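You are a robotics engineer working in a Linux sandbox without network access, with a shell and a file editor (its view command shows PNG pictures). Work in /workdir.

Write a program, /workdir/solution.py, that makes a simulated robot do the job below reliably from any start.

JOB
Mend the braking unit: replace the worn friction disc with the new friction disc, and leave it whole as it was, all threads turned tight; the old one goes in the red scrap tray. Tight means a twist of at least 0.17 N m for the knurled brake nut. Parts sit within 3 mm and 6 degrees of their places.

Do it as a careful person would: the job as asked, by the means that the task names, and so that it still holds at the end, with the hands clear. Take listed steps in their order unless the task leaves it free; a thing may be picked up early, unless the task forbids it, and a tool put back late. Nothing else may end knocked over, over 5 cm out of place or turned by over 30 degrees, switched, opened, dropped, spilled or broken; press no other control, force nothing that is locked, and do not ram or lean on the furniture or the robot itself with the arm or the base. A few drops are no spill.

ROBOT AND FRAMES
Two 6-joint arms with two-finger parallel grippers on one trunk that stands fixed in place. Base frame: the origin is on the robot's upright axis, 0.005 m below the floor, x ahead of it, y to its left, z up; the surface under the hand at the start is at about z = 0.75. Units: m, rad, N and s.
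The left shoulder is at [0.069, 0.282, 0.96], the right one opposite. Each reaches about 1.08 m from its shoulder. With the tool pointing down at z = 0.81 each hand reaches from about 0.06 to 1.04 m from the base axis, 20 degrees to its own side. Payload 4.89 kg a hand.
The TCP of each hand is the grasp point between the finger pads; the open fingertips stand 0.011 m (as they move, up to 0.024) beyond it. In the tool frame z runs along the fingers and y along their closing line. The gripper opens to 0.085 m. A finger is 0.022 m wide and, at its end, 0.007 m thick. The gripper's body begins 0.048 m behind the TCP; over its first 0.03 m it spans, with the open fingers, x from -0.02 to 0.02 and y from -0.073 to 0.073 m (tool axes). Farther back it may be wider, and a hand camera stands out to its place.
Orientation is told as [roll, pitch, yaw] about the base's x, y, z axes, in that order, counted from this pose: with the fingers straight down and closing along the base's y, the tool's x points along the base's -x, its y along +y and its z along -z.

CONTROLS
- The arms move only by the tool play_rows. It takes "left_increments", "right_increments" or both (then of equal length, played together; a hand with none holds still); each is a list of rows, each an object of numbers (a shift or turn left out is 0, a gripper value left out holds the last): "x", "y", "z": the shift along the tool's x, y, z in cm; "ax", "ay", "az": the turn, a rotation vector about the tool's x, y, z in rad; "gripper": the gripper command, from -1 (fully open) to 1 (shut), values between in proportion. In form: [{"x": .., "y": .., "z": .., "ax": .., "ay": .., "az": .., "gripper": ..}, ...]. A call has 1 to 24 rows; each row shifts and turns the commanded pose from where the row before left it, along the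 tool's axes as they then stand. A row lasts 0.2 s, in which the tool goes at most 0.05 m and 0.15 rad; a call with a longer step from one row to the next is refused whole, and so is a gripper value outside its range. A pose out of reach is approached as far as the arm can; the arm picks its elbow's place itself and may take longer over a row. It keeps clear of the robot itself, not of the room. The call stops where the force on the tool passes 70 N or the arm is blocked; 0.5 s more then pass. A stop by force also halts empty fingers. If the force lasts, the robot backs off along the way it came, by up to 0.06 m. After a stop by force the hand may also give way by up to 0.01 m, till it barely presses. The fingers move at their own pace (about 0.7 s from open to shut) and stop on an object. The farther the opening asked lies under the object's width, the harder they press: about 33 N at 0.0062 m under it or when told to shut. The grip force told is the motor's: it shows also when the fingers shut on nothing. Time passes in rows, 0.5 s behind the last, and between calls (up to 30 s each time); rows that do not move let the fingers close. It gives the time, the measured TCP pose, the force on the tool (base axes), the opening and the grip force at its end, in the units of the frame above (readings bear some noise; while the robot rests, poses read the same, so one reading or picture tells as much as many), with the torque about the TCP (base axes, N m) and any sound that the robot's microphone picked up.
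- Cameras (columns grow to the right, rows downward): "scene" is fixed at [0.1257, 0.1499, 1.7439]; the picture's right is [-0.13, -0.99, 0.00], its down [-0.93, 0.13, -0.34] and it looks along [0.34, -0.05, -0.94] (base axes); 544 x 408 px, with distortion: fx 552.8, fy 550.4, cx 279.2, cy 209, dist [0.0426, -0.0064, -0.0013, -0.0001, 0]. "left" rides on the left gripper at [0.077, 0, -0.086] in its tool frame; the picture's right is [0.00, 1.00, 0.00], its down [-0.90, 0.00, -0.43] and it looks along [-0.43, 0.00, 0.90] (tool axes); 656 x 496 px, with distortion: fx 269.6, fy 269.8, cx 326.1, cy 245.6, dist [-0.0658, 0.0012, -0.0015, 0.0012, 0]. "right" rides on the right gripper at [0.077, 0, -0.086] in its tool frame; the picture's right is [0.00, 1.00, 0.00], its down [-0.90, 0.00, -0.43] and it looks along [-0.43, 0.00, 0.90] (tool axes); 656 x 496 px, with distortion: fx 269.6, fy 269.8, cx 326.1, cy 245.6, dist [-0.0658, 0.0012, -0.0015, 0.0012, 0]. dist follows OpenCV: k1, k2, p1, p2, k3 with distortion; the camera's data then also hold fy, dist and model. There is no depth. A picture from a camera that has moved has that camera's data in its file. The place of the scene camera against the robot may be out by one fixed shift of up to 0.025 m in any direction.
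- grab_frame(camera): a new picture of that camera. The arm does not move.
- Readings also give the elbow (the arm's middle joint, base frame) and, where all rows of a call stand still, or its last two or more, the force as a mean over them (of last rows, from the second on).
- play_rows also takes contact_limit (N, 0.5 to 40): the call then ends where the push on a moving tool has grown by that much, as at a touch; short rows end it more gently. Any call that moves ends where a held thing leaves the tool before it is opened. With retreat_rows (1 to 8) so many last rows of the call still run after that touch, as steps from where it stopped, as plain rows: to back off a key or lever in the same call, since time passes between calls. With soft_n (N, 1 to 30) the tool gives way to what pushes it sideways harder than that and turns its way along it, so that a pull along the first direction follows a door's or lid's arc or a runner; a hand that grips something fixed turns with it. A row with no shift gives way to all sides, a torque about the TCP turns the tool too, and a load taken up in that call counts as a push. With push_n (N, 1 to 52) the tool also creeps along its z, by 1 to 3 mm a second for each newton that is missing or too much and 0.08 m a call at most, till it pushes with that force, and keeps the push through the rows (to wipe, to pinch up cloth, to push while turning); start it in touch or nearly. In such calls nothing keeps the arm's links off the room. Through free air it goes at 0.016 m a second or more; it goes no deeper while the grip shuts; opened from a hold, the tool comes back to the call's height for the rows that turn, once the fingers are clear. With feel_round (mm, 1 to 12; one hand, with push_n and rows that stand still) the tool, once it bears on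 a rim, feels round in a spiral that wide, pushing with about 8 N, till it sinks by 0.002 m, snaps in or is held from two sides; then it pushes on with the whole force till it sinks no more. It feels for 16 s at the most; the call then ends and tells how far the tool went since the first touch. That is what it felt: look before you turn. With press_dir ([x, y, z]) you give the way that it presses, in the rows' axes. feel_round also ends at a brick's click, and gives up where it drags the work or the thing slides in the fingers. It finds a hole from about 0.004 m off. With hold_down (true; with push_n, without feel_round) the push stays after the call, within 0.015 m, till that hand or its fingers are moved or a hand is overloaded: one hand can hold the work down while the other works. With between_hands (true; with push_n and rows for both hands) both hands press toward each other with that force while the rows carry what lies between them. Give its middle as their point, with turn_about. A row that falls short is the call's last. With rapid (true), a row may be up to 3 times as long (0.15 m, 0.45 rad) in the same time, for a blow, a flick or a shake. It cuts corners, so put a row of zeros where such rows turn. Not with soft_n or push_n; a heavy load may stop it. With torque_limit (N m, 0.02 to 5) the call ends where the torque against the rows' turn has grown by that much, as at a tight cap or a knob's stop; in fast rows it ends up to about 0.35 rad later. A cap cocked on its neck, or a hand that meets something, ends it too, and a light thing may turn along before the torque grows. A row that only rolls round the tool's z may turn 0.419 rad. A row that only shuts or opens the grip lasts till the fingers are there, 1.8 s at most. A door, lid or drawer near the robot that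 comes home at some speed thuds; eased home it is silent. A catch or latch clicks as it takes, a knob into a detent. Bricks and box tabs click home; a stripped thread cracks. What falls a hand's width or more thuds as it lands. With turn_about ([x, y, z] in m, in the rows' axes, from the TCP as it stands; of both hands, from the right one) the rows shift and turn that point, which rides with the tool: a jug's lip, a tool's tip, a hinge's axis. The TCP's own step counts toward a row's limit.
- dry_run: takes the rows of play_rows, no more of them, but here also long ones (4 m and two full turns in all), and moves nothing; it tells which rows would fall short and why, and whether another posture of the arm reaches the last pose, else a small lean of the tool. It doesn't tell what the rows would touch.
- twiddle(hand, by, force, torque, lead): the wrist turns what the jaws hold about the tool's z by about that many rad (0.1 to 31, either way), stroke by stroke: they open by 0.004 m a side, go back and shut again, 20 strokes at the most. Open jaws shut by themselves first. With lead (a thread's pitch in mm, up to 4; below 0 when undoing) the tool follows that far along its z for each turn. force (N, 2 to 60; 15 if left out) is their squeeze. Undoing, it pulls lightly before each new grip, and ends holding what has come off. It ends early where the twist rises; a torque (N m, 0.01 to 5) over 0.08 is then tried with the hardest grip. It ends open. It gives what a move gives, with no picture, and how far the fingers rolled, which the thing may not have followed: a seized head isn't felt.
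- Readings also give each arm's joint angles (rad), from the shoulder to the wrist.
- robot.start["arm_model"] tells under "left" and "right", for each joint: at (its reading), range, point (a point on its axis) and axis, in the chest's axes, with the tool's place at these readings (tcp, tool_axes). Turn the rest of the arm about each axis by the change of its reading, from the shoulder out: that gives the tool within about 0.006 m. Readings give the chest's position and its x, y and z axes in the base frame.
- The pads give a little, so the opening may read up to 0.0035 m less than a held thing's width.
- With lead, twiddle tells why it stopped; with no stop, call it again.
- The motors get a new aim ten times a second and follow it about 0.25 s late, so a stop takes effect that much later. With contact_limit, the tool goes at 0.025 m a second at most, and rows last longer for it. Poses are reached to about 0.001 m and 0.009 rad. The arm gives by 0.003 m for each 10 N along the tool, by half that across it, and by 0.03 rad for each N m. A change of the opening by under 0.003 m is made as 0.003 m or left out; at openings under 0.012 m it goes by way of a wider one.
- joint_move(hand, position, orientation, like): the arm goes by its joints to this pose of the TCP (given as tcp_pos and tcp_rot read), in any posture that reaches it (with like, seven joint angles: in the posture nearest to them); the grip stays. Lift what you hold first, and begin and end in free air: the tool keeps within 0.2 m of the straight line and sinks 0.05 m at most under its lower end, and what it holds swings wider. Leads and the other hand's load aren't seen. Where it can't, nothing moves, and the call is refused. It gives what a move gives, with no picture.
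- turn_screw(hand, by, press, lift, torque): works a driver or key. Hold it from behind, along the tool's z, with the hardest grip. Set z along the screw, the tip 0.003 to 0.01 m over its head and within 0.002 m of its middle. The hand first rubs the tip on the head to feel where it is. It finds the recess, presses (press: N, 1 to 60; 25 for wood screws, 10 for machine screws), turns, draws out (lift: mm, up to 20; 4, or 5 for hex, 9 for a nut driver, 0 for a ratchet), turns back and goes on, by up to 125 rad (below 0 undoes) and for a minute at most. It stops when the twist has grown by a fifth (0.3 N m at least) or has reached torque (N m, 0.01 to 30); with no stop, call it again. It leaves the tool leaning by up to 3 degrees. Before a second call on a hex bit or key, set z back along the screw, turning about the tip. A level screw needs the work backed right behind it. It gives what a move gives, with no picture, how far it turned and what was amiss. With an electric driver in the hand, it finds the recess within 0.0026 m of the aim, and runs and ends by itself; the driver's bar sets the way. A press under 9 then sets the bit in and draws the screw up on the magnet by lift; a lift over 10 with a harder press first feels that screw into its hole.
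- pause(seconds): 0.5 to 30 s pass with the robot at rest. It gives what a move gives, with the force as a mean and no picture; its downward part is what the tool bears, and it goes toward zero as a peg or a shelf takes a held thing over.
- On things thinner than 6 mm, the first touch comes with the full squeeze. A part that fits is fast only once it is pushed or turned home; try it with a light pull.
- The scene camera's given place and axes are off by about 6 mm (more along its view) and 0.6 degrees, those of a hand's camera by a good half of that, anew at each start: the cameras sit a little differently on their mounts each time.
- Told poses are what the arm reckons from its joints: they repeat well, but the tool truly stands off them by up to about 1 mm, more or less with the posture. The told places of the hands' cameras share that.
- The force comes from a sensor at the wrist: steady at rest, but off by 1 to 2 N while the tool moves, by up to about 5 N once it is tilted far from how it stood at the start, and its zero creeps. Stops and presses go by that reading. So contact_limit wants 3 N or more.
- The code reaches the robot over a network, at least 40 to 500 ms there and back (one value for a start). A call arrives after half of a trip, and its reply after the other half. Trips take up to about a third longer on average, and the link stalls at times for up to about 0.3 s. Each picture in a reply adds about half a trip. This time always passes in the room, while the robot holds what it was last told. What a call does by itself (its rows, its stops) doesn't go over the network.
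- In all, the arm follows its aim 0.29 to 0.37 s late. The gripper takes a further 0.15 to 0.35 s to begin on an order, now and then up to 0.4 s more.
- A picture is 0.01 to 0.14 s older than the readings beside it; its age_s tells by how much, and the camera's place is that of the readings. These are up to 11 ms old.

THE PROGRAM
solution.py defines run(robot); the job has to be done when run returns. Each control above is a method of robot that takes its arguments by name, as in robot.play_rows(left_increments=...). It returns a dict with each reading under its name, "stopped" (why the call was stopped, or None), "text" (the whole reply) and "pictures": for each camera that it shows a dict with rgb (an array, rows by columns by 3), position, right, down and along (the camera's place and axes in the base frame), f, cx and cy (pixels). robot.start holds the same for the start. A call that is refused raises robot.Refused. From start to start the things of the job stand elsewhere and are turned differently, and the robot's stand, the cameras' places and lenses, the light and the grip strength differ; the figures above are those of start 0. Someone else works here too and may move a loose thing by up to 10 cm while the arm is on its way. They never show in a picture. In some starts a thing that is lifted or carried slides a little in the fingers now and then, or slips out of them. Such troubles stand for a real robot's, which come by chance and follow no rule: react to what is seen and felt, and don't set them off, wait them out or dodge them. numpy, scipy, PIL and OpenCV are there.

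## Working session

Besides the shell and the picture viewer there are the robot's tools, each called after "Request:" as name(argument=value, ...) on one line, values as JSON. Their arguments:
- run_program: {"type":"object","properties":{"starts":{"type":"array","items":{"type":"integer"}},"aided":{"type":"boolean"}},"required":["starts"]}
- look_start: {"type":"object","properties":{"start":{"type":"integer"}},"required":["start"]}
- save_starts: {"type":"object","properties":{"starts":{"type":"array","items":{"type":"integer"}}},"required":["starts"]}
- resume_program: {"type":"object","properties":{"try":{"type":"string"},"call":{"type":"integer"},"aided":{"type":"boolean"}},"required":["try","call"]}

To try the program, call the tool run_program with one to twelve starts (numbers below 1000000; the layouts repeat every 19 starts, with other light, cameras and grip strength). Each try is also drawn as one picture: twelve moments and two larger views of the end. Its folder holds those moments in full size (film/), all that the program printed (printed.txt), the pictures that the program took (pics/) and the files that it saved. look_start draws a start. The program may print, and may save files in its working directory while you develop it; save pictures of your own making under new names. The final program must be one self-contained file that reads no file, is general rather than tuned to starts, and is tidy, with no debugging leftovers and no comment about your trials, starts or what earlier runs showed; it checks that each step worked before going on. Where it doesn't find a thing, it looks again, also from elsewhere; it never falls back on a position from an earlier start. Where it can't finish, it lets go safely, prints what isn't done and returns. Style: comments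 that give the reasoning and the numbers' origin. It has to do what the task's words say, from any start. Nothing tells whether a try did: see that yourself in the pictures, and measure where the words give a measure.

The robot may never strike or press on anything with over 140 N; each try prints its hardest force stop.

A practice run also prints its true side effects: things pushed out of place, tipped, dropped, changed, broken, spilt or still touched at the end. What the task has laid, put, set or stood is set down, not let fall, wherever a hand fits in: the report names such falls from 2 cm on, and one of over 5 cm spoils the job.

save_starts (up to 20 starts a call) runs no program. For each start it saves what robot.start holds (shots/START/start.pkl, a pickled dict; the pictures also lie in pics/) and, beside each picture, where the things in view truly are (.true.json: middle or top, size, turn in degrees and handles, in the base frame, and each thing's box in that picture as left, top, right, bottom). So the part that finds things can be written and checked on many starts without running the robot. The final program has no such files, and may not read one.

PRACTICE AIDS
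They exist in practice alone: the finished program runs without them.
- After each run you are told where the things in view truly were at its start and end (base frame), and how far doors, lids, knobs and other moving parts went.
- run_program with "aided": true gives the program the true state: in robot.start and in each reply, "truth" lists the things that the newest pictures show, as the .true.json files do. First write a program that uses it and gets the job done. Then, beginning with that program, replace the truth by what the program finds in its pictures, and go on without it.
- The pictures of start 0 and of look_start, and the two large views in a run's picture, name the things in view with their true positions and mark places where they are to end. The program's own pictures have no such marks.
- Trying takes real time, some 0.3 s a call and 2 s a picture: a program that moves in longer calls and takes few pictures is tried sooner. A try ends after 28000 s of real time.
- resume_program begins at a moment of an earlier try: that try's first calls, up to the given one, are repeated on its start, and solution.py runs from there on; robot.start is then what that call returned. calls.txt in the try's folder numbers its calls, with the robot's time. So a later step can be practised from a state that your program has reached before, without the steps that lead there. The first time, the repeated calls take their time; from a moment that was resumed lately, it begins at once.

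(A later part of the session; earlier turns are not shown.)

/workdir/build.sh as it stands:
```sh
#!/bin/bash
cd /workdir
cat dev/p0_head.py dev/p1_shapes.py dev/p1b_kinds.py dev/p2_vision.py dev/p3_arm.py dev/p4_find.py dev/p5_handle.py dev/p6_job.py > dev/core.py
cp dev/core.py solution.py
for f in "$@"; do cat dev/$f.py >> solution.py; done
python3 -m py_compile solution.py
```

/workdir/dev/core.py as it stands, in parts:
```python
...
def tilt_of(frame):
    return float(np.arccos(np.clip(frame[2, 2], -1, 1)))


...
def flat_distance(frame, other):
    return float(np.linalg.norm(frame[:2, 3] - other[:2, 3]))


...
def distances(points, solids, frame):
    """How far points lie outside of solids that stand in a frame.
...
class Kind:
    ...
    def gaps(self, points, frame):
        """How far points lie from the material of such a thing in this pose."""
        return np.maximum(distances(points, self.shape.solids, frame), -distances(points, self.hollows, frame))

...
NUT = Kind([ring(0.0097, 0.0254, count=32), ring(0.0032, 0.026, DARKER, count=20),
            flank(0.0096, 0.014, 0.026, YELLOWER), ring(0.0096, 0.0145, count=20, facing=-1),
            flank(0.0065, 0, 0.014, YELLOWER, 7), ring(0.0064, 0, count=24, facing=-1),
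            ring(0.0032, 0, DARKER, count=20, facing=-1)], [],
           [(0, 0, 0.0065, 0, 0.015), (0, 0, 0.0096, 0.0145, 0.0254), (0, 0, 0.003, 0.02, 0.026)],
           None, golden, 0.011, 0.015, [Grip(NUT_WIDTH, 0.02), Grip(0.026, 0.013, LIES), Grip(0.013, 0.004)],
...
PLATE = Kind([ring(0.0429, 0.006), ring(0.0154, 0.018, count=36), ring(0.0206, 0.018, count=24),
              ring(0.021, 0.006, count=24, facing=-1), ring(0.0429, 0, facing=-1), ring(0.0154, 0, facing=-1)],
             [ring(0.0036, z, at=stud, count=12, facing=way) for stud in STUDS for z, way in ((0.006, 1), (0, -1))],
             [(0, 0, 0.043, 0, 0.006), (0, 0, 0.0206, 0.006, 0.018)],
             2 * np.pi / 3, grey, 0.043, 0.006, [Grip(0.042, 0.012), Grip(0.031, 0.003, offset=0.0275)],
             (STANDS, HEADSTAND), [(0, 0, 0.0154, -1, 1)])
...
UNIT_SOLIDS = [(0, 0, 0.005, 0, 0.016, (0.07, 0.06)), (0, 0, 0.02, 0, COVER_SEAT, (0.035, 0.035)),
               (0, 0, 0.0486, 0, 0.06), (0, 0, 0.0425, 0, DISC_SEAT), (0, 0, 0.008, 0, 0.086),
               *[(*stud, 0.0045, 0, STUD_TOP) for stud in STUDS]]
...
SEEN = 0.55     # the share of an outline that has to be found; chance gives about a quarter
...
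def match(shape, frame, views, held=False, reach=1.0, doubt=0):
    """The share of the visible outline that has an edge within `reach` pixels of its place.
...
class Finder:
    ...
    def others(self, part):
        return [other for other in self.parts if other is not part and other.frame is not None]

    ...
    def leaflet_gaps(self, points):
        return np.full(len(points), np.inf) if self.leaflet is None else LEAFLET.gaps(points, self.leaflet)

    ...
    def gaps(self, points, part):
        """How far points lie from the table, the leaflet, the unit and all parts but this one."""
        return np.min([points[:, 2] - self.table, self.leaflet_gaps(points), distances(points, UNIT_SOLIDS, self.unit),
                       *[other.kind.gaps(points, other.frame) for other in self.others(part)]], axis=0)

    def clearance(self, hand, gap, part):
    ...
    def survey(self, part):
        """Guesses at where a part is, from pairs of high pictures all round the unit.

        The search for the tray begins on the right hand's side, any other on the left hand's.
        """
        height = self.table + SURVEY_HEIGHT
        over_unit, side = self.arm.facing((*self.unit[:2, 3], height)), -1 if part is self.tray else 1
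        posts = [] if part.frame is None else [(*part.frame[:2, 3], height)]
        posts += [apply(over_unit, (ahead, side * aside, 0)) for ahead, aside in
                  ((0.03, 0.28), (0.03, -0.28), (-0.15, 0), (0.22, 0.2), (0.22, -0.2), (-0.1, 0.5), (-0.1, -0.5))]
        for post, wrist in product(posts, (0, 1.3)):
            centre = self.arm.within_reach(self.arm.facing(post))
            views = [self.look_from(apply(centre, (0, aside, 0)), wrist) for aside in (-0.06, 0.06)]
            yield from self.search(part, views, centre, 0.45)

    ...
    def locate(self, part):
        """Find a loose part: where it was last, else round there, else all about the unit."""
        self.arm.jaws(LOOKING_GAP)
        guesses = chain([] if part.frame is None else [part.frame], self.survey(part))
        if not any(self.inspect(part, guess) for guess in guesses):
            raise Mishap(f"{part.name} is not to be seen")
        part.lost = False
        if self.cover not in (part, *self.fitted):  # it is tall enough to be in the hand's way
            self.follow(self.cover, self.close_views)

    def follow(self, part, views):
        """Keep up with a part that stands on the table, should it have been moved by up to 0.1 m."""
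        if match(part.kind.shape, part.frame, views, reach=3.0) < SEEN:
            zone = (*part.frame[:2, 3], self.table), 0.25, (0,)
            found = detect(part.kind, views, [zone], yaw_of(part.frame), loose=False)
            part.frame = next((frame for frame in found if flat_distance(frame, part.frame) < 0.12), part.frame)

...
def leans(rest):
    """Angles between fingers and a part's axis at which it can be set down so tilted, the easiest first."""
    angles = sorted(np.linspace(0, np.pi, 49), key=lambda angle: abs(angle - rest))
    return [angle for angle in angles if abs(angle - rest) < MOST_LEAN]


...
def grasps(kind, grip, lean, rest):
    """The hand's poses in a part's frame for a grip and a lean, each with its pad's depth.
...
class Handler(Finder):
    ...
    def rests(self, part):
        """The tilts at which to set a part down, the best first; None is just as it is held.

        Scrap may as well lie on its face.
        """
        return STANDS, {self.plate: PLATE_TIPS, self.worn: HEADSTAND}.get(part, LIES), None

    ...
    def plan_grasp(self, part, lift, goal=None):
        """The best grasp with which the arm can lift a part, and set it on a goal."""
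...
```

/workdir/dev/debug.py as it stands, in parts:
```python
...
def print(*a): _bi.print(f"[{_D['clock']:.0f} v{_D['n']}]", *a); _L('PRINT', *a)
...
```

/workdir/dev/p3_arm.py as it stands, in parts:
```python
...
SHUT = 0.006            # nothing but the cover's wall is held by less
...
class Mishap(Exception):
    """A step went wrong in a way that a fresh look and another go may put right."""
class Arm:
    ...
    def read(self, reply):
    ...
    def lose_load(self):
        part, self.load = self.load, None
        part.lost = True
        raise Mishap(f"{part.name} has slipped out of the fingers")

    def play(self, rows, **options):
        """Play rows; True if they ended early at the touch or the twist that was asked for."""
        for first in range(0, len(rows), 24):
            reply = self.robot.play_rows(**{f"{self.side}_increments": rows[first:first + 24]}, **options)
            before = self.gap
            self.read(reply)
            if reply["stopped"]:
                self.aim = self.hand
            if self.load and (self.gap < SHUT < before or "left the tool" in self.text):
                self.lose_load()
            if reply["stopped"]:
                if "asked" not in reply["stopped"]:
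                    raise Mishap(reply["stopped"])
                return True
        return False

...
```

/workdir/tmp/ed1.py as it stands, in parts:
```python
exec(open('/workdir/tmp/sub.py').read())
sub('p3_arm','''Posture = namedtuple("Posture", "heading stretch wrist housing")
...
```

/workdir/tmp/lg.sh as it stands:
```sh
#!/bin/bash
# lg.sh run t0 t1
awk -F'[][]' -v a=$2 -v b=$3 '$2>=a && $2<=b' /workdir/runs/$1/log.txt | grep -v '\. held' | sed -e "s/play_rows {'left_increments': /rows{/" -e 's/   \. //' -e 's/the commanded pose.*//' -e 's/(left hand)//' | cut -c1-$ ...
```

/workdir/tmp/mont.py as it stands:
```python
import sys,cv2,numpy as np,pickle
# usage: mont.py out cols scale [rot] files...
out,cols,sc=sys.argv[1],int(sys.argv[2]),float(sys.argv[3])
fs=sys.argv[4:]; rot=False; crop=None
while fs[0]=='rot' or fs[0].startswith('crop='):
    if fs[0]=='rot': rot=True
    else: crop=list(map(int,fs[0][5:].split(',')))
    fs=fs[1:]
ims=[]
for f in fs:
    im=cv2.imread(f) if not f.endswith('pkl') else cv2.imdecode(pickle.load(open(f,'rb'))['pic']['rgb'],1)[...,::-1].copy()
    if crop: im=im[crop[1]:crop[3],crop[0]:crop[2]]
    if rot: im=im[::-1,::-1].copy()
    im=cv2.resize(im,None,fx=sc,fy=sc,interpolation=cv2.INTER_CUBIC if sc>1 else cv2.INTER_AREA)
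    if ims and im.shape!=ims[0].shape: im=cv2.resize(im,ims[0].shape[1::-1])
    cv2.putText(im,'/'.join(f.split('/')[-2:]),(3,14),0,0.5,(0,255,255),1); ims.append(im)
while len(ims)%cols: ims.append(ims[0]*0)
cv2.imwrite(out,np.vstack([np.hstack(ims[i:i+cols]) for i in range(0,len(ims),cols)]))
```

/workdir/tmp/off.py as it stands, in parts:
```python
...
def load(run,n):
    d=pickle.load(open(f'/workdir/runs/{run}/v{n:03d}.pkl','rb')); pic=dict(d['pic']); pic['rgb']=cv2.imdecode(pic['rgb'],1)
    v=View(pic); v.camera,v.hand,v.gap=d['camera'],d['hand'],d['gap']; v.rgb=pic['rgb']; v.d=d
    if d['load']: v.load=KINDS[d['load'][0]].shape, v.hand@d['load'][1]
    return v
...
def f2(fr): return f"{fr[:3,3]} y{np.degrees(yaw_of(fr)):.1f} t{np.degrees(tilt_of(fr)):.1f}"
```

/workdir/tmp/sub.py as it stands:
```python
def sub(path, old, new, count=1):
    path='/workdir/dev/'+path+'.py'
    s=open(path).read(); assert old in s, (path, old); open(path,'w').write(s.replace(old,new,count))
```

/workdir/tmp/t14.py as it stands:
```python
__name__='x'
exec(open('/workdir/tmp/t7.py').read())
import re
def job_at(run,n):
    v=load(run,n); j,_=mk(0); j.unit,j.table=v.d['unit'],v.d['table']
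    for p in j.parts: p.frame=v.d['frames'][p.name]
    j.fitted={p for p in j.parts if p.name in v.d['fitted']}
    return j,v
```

```bash
cd /workdir && cat > tmp/ed2.py <<'E'
exec(open('/workdir/tmp/sub.py').read())
sub('p3_arm','''            if reply["stopped"]:
                self.aim = self.hand
            if self.load and (self.gap < SHUT < before or "left the tool" in self.text):
                self.lose_load()
            if reply["stopped"]:
                if "asked" not in reply["stopped"]:
                    raise Mishap(reply["stopped"])
                return True
''','''            stopped = "the arm falls short of its aim" if "out of reach" in self.text else reply["stopped"]
            if stopped:
                self.aim = self.hand
            if self.load and (self.gap < SHUT < before or "left the tool" in self.text):
                self.lose_load()
            if stopped:
                if "asked" not in stopped:
                    raise Mishap(stopped)
                return True
''')
sub('p4_find','((0.03, 0.28), (0.03, -0.28), (-0.15, 0), (0.22, 0.2), (0.22, -0.2), (-0.1, 0.5), (-0.1, -0.5))','((0.03, 0.28), (0.03, -0.28), (-0.15, 0), (-0.1, 0.5), (0.22, 0.2), (0.22, -0.2), (-0.1, -0.5))')
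E
python3 tmp/ed2.py && ./build.sh && cut -c1-200 runs/020_start74/printed.txt | tail -22; cat tmp/off.py | tail -20; python3 - <<'E'
import pickle,cv2
for n in (52,53,54):
    d=pickle.load(open(f'/workdir/runs/020_start74/v{n:03d}.pkl','rb')); cv2.imwrite(f'/workdir/tmp/a{n}.png',cv2.imdecode(d['pic']['rgb'],1)[...,::-1])
E
python3 tmp/mont.py tmp/m.png 2 0.8 tmp/a52.png tmp/a53.png tmp/a54.png runs/020_start74/film/11_*
```

```text
[405 v32] HARNESS drop ('nut 3', False) hand from unit [-0.007  0.23   0.155]
[405 v32] undo nut 3: nut 3 has slipped out of the fingers
[498 v44] HARNESS drop ('the pressure plate', False) hand from unit [0.002 0.129 0.153]
[498 v44] take the pressure plate off: the pressure plate has slipped out of the fingers
[559 v52] take the pressure plate off: the fingers cannot get at the pressure plate
[620 v60] take the pressure plate off: the fingers cannot get at the pressure plate
[683 v68] take the pressure plate off: the fingers cannot get at the pressure plate
[744 v76] take the pressure plate off: the fingers cannot get at the pressure plate
[802 v84] take the pressure plate off: the fingers cannot get at the pressure plate
[858 v92] take the pressure plate off: the fingers cannot get at the pressure plate
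[916 v100] take the pressure plate off: the fingers cannot get at the pressure plate
[916 v100] Not done: take the pressure plate off; put the worn disc in the scrap tray; fit the new disc; fit the pressure plate; fit and tighten nut 1; fit and tighten nut 2; fit and tighten nut 3; fi
KINDS={'red brake cover':COVER,'knurled brake nut':NUT,'pressure plate':PLATE,'new friction disc':NEW_DISC,'worn friction disc':WORN_DISC,'red scrap tray':TRAY}
def load(run,n):
    d=pickle.load(open(f'/workdir/runs/{run}/v{n:03d}.pkl','rb')); pic=dict(d['pic']); pic['rgb']=cv2.imdecode(pic['rgb'],1)
    v=View(pic); v.camera,v.hand,v.gap=d['camera'],d['hand'],d['gap']; v.rgb=pic['rgb']; v.d=d
    if d['load']: v.load=KINDS[d['load'][0]].shape, v.hand@d['load'][1]
    return v
def true_frames(v,name):
    k=KINDS[name]; h=0.025 if k is TRAY else k.height
    return [upright(np.array(t['centre'])-h/2*UP,np.radians(t['yaw'])) for t in v.d['truth'] or [] if t['name']==name and 'centre' in t]
def draw(v,items,path=None,around=None,half=70,sc=4):
    im=cv2.resize(v.rgb[...,::-1],None,fx=sc,fy=sc,interpolation=cv2.INTER_CUBIC)
    for shape,fr,*held in items:
        idx,px,n,off=v.edges(shape,fr,1.0,bool(held))
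        p=px-np.where(np.isfinite(off),off,0)[:,None]*n
        for q,o in zip(p,off): cv2.circle(im,tuple(np.round((q+0.5)*sc-0.5).astype(int).tolist()),1,(0,255,0) if abs(o)<1 else (255,0,255),-1)
    if around is not None:
        c=np.clip(v.project(np.array([around]))[0],half,np.array(v.rgb.shape[1::-1])-half).astype(int); im=im[(c[1]-half)*sc:(c[1]+half)*sc,(c[0]-half)*sc:(c[0]+half)*sc]
    if path: cv2.imwrite(path,im)
    return im
def f2(fr): return f"{fr[:3,3]} y{np.degrees(yaw_of(fr)):.1f} t{np.degrees(tilt_of(fr)):.1f}"
```

View /workdir/tmp/m.png

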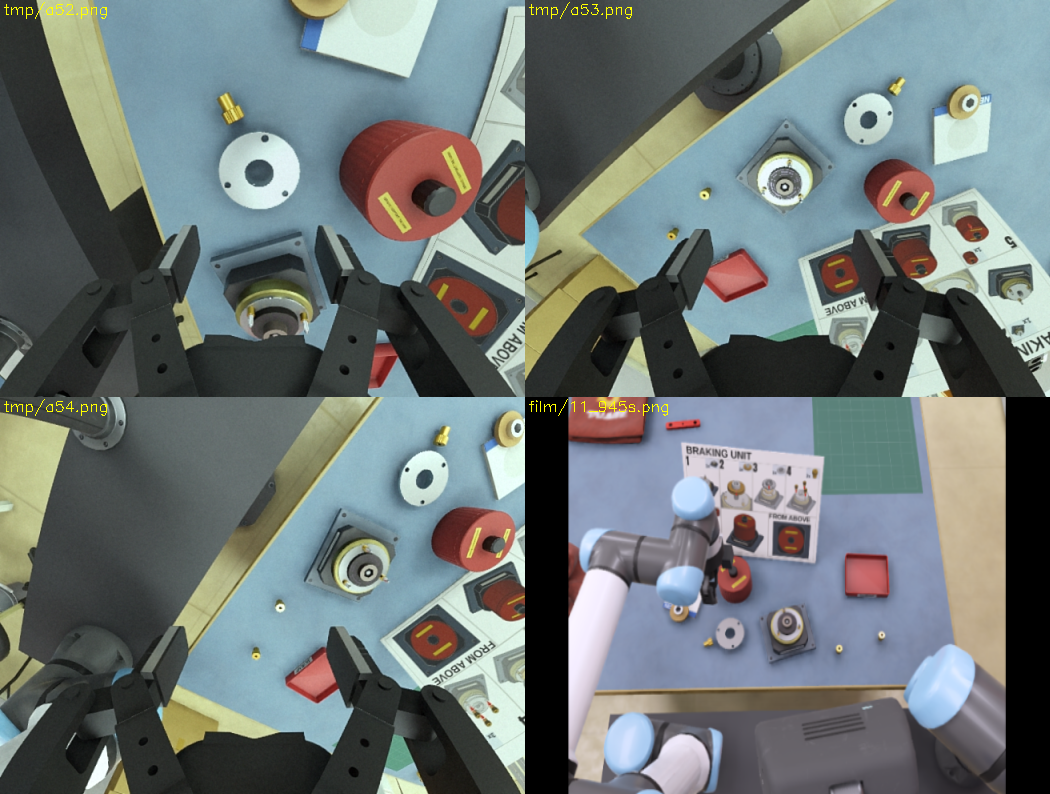

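```bash
cd /workdir && cat >> tmp/t14.py <<'E'
_ja=job_at
def job_at(run,n):
    j,v=_ja(run,n); j.leaflet=v.d.get('leaflet'); return j,v
E
cat > tmp/t35.py <<'E'
exec(open('/workdir/tmp/t14.py').read())
j,v=job_at('020_start74',53); p=j.plate; p.handled=True
print(f2(p.frame), j.table, [(q.name,f2(q.frame)) for q in j.parts])
for rest in j.rests(p):
  for grip in PLATE.grips:
    for lean in leans(tilt_of(p.frame) if rest is None else rest):
        g=grasps(PLATE,grip,lean,rest)
        if g and (rest is None or lean>2): print(rest,grip,round(np.degrees(lean)),len(g))
E
python3 tmp/t35.py; tmp/lg.sh 020_start74 498 560 200 | grep -v "rows{"
```

```text
[0.3712 0.2319 0.7655] y-90.0 t180.0 0.7475659714104489 [('the cover', '[0.5147 0.2207 0.7478] y-52.9 t0.3'), ('the pressure plate', '[0.3712 0.2319 0.7655] y-90.0 t180.0'), ('the worn disc', '[0.3733 0.0559 0.8136] y-75.0 t0.0'), ('the new disc', '[0.4359 0.3936 0.7556] y3.9 t0.0'), ('the scrap tray', '[ 0.5336 -0.2048  0.7465] y86.7 t0.0'), ('nut 1', '[0.3702 0.2213 0.748 ] y-11.3 t0.6'), ('nut 2', '[ 0.3222 -0.1013  0.7473] y-49.8 t0.2'), ('nut 3', '[ 0.3563 -0.2343  0.7471] y20.0 t0.3')]
1.4 Grip(width=0.031, height=0.003, slope=0, offset=0.0275) 120 2
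1.4 Grip(width=0.031, height=0.003, slope=0, offset=0.0275) 124 2
1.4 Grip(width=0.031, height=0.003, slope=0, offset=0.0275) 127 4
1.4 Grip(width=0.031, height=0.003, slope=0, offset=0.0275) 131 4
None Grip(width=0.031, height=0.003, slope=0, offset=0.0275) 180 6
None Grip(width=0.031, height=0.003, slope=0, offset=0.0275) 176 6
None Grip(width=0.031, height=0.003, slope=0, offset=0.0275) 172 2
None Grip(width=0.031, height=0.003, slope=0, offset=0.0275) 158 2
None Grip(width=0.031, height=0.003, slope=0, offset=0.0275) 154 4
None Grip(width=0.031, height=0.003, slope=0, offset=0.0275) 150 6
None Grip(width=0.031, height=0.003, slope=0, offset=0.0275) 146 6
None Grip(width=0.031, height=0.003, slope=0, offset=0.0275) 142 4
None Grip(width=0.031, height=0.003, slope=0, offset=0.0275) 139 6
None Grip(width=0.031, height=0.003, slope=0, offset=0.0275) 135 4
None Grip(width=0.031, height=0.003, slope=0, offset=0.0275) 131 4
None Grip(width=0.031, height=0.003, slope=0, offset=0.0275) 127 4
[498] PRINT HARNESS drop ('the pressure plate', False) hand from unit [0.002 0.129 0.153]
[498] PRINT take the pressure plate off: the pressure plate has slipped out of the fingers
[505]   view v045 ['remove', 'look_for_room']
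[510]   view v046 ['take_off', 'locate_unit']
[510] unit True [0.3733 0.0559 0.7476] y-75.0 t0.0 q [0.85] ERR [-0.7 -0.1  0.6] yaw -0.0 truetilt 0
[510] seated the pressure plate False [0.64] ERR [   1.3 -176.1   75.6] yaw -1.0 truetilt 180
[514]   view v047 ['locate', 'inspect']
[518]   view v048 ['locate', 'inspect']
[522]   view v049 ['locate', 'inspect']
[522] search the pressure plate [('[0.371  0.2317 0.7655] y153.4 t180.0', [1.0, 1.0, 0.89], 'ERR [-1.  -0.3  0.5] yaw -12.6 truetilt 180')]
[552]   view v050 ['locate', 'inspect']
[556]   view v051 ['locate', 'inspect']
[559]   view v052 ['locate', 'inspect']
[559] search the pressure plate [('[0.3712 0.2319 0.7655] y-90.0 t180.0', [0.95, 0.95, 0.96], 'ERR [-0.8 -0.1  0.5] yaw -16.0 truetilt 180')]
[559] inspect the pressure plate True [0.3712 0.2319 0.7655] y-90.0 t180.0 [0.95, 0.95, 0.96] ERR [-0.8 -0.1  0.5] yaw -16.0 truetilt 180
[559] PRINT take the pressure plate off: the fingers cannot get at the pressure plate
```

```bash
cd /workdir && cat > tmp/ed3.py <<'E'
exec(open('/workdir/tmp/sub.py').read())
sub('p4_find','''            self.follow(self.cover, self.close_views)
''','''            self.follow(self.cover, self.close_views)
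        for nut in self.nuts:                       # a part that fell may have knocked a nut away
            if nut not in (part, *self.fitted) and flat_distance(nut.frame, part.frame) < 0.07:
                nut.lost = match(NUT.shape, nut.frame, self.close_views) < SEEN
''')
sub('p4_find','''        return np.min([points[:, 2] - self.table, self.leaflet_gaps(points), distances(points, UNIT_SOLIDS, self.unit),
                       *[other.kind.gaps(points, other.frame) for other in self.others(part)]], axis=0)
''','''        return np.min([points[:, 2] - self.table, self.leaflet_gaps(points), distances(points, UNIT_SOLIDS, self.unit),
                       *[other.kind.gaps(points, other.frame) for other in self.others(part) if not other.lost]], 0)
''')
E
python3 tmp/ed3.py && ./build.sh && cat > tmp/t35.py <<'E'
exec(open('/workdir/tmp/t14.py').read())
j,v=job_at('020_start74',53); p=j.plate; p.handled=True
j.close_views=[load('020_start74',n) for n in (50,51,52)]
print(match(NUT.shape,j.nuts[0].frame,j.close_views)); j.nuts[0].lost=True
g,w,_=j.plan_grasp(p,0.023); print(f2(g),w,f2(p.frame@g))
E
python3 tmp/t35.py; python3 tmp/t7.py | cut -c1-220; cat tmp/t16.py
```

```text
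0.09259259259259259
[ 0.0071  0.0266 -0.0101] y0.0 t180.0 0.031 [0.3707 0.2594 0.7756] y0.9 t0.0
0 cover lean0 w0.026 tip72.5 q6-0.1 room10 0.7s | press lean0 w0.042 tip9.0 q6-0.1 room10 0.3s | worn  lean0 w0.028 tip11.0 q6-0.1 room4 0.5s | new d lean0 w0.028 tip11.0 q60.1 room21 0.3s
1 cover lean0 w0.026 tip72.5 q6-0.1 room10 0.6s | press lean0 w0.042 tip9.0 q6-0.4 room10 0.2s | worn  lean0 w0.028 tip11.0 q60.1 room5 0.4s | new d lean0 w0.028 tip11.0 q60.1 room21 0.3s
2 cover lean0 w0.026 tip72.5 q6-0.1 room10 0.6s | press lean0 w0.042 tip9.0 q60.1 room10 0.2s | worn  lean0 w0.028 tip11.0 q6-0.4 room5 0.4s | new d lean0 w0.028 tip11.0 q6-0.1 room21 0.3s
3 cover lean0 w0.026 tip72.5 q60.1 room10 0.7s | press lean0 w0.042 tip9.0 q6-0.2 room10 0.3s | worn  lean0 w0.028 tip11.0 q60.4 room4 0.5s | new d lean0 w0.028 tip11.0 q60.0 room21 0.3s
4 cover lean0 w0.026 tip72.5 q6-0.1 room10 0.6s | press lean0 w0.042 tip9.0 q60.1 room10 0.2s | worn  lean0 w0.028 tip11.0 q60.1 room4 0.4s | new d lean0 w0.028 tip11.0 q6-0.1 room21 0.3s
5 cover lean0 w0.026 tip72.5 q60.0 room10 0.6s | press lean0 w0.042 tip9.0 q6-0.5 room10 0.2s | worn  lean0 w0.028 tip11.0 q60.0 room4 0.4s | new d lean0 w0.028 tip11.0 q6-0.1 room21 0.2s
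6 cover lean0 w0.026 tip72.5 q60.1 room10 0.6s | press lean0 w0.042 tip9.0 q60.1 room10 0.2s | worn  lean0 w0.028 tip11.0 q60.1 room4 0.4s | new d lean0 w0.028 tip11.0 q60.0 room21 0.2s
7 cover lean0 w0.026 tip72.5 q60.1 room10 0.6s | press lean0 w0.042 tip9.0 q6-0.2 room10 0.2s | worn  lean0 w0.028 tip11.0 q60.3 room5 0.4s | new d lean0 w0.028 tip11.0 q6-0.1 room21 0.2s
8 cover lean0 w0.026 tip72.5 q6-0.1 room10 0.6s | press lean0 w0.042 tip9.0 q60.4 room10 0.2s | worn  lean0 w0.028 tip11.0 q6-0.1 room5 0.4s | new d lean45 w0.028 tip11.3 q6-0.2 room20 0.1s
9 cover lean0 w0.026 tip72.5 q6-0.1 room10 0.6s | press lean0 w0.042 tip9.0 q6-0.4 room10 0.2s | new d lean0 w0.028 tip11.0 q6-0.1 room21 0.3s
10 cover lean0 w0.026 tip72.5 q6-0.0 room10 0.6s | press lean0 w0.042 tip9.0 q6-0.3 room10 0.2s | worn  lean0 w0.028 tip11.0 q60.3 room4 0.4s | new d lean0 w0.028 tip11.0 q6-0.1 room21 0.3s
11 cover lean0 w0.026 tip72.5 q6-0.1 room10 0.7s | press lean0 w0.042 tip9.0 q60.4 room10 0.3s | worn  lean4 w0.028 tip11.2 q6-0.1 room5 0.6s | new d lean0 w0.028 tip11.0 q60.1 room21 0.3s
12 cover lean0 w0.026 tip72.5 q6-0.1 room10 0.7s | press lean0 w0.042 tip9.0 q6-0.1 room10 0.2s | new d lean0 w0.028 tip11.0 q60.1 room21 0.2s
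13 cover lean0 w0.026 tip72.5 q60.0 room10 0.6s | press lean0 w0.042 tip9.0 q6-0.5 room10 0.2s | worn  lean0 w0.028 tip11.0 q60.0 room5 0.5s | new d lean0 w0.028 tip11.0 q6-0.1 room21 0.2s
14 cover lean0 w0.026 tip72.5 q6-0.1 room10 0.7s | press lean0 w0.042 tip9.0 q60.4 room10 0.3s | worn  lean0 w0.028 tip12.5 q60.2 room6 0.2s | new d lean0 w0.028 tip11.0 q6-0.0 room21 0.3s
15 cover lean0 w0.026 tip72.5 q6-0.1 room10 0.7s | press lean0 w0.042 tip9.0 q6-0.4 room10 0.2s | worn  lean0 w0.028 tip11.0 q60.2 room4 0.5s | new d lean0 w0.028 tip11.0 q60.1 room21 0.3s
16 cover lean0 w0.026 tip72.5 q60.1 room10 0.6s | press lean0 w0.042 tip9.0 q60.1 room10 0.3s | worn  lean0 w0.028 tip11.0 q60.1 room4 0.5s | new d lean0 w0.028 tip11.0 q60.0 room21 0.3s
17 cover lean0 w0.026 tip72.5 q60.1 room10 0.7s | press lean0 w0.042 tip9.0 q6-0.2 room10 0.2s | worn  lean0 w0.028 tip11.0 q60.3 room5 0.5s | new d lean0 w0.028 tip11.0 q60.1 room21 0.3s
18 cover lean0 w0.026 tip72.5 q6-0.1 room10 0.6s | press lean0 w0.042 tip9.0 q6-0.4 room10 0.3s | worn  lean0 w0.028 tip11.0 q60.1 room4 0.5s | new d lean26 w0.028 tip11.6 q6-0.2 room21 0.1s
exec(open('/workdir/tmp/t14.py').read())
def views_of(run,what):
    return [int(m[1]) for m in re.finditer(r"view v(\d+).*'"+what+"'",open(f'/workdir/runs/{run}/log.txt').read())]
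for run,last,name in [('015_start38',137,'the cover'),('015_start44',120,'the cover'),('015_start47',27,'the cover'),('015_start40',49,'nut 3'),('015_start43',75,'the pressure plate'),('015_start48',37,'nut 3'),('015_start38',87,'nut 1'),('015_start41',70,'the worn disc'),('015_start50',54,'the new disc'),('015_start50',114,'nut 1')]:
    ns=[n for n in views_of(run,'inspect') if n<=last][-3:]
    j,v=job_at(run,ns[-1]); p=next(p for p in j.parts if p.name==name); p.handled=True
    j.close_views=[load(run,n) for n in ns]; j.overviews=[load(run,[n for n in views_of(run,'look_over_table') if n<=last][-1])]
    t=time.time()
    if p is j.plate:
        fs=j.search(p,j.close_views,p.frame,0.2); print([(f2(f),[round(match(p.kind.shape,f,[v]),2) for v in j.close_views]) for f in fs],time.time()-t); p.frame=fs[0]; t=time.time()
    print(run,name,f2(p.frame))
    try:
      for k in range(5):
        c=j.plan_grasp(p,0.012); g,w,_=c; h=p.frame@g
        print('   grasp',f2(g),w,'hand',f2(h),'q6',round(j.arm.posture(h).wrist,2),'clutter',round(j.clutter_beside(p)(c),2),'room',round(j.clearance(h,w+OPENING,p),4),round(time.time()-t,1)); t=time.time()
        j.arm.load,j.arm.grip,j.arm.gap=p,np.linalg.inv(g),w
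        if j.holds_squarely(): break
        sp=j.free_spots(p); h=j.placing(sp); p.frame=h@j.arm.grip; print('   place',len(sp),f2(h),'part',f2(p.frame),round(time.time()-t,1)); t=time.time()
        p.handled=False
        if p is j.plate: break
    except Mishap as m: print('   ',m,time.time()-t)
```

```bash
cd /workdir && ./build.sh debug drops nocov
```

```text
(no output)
```

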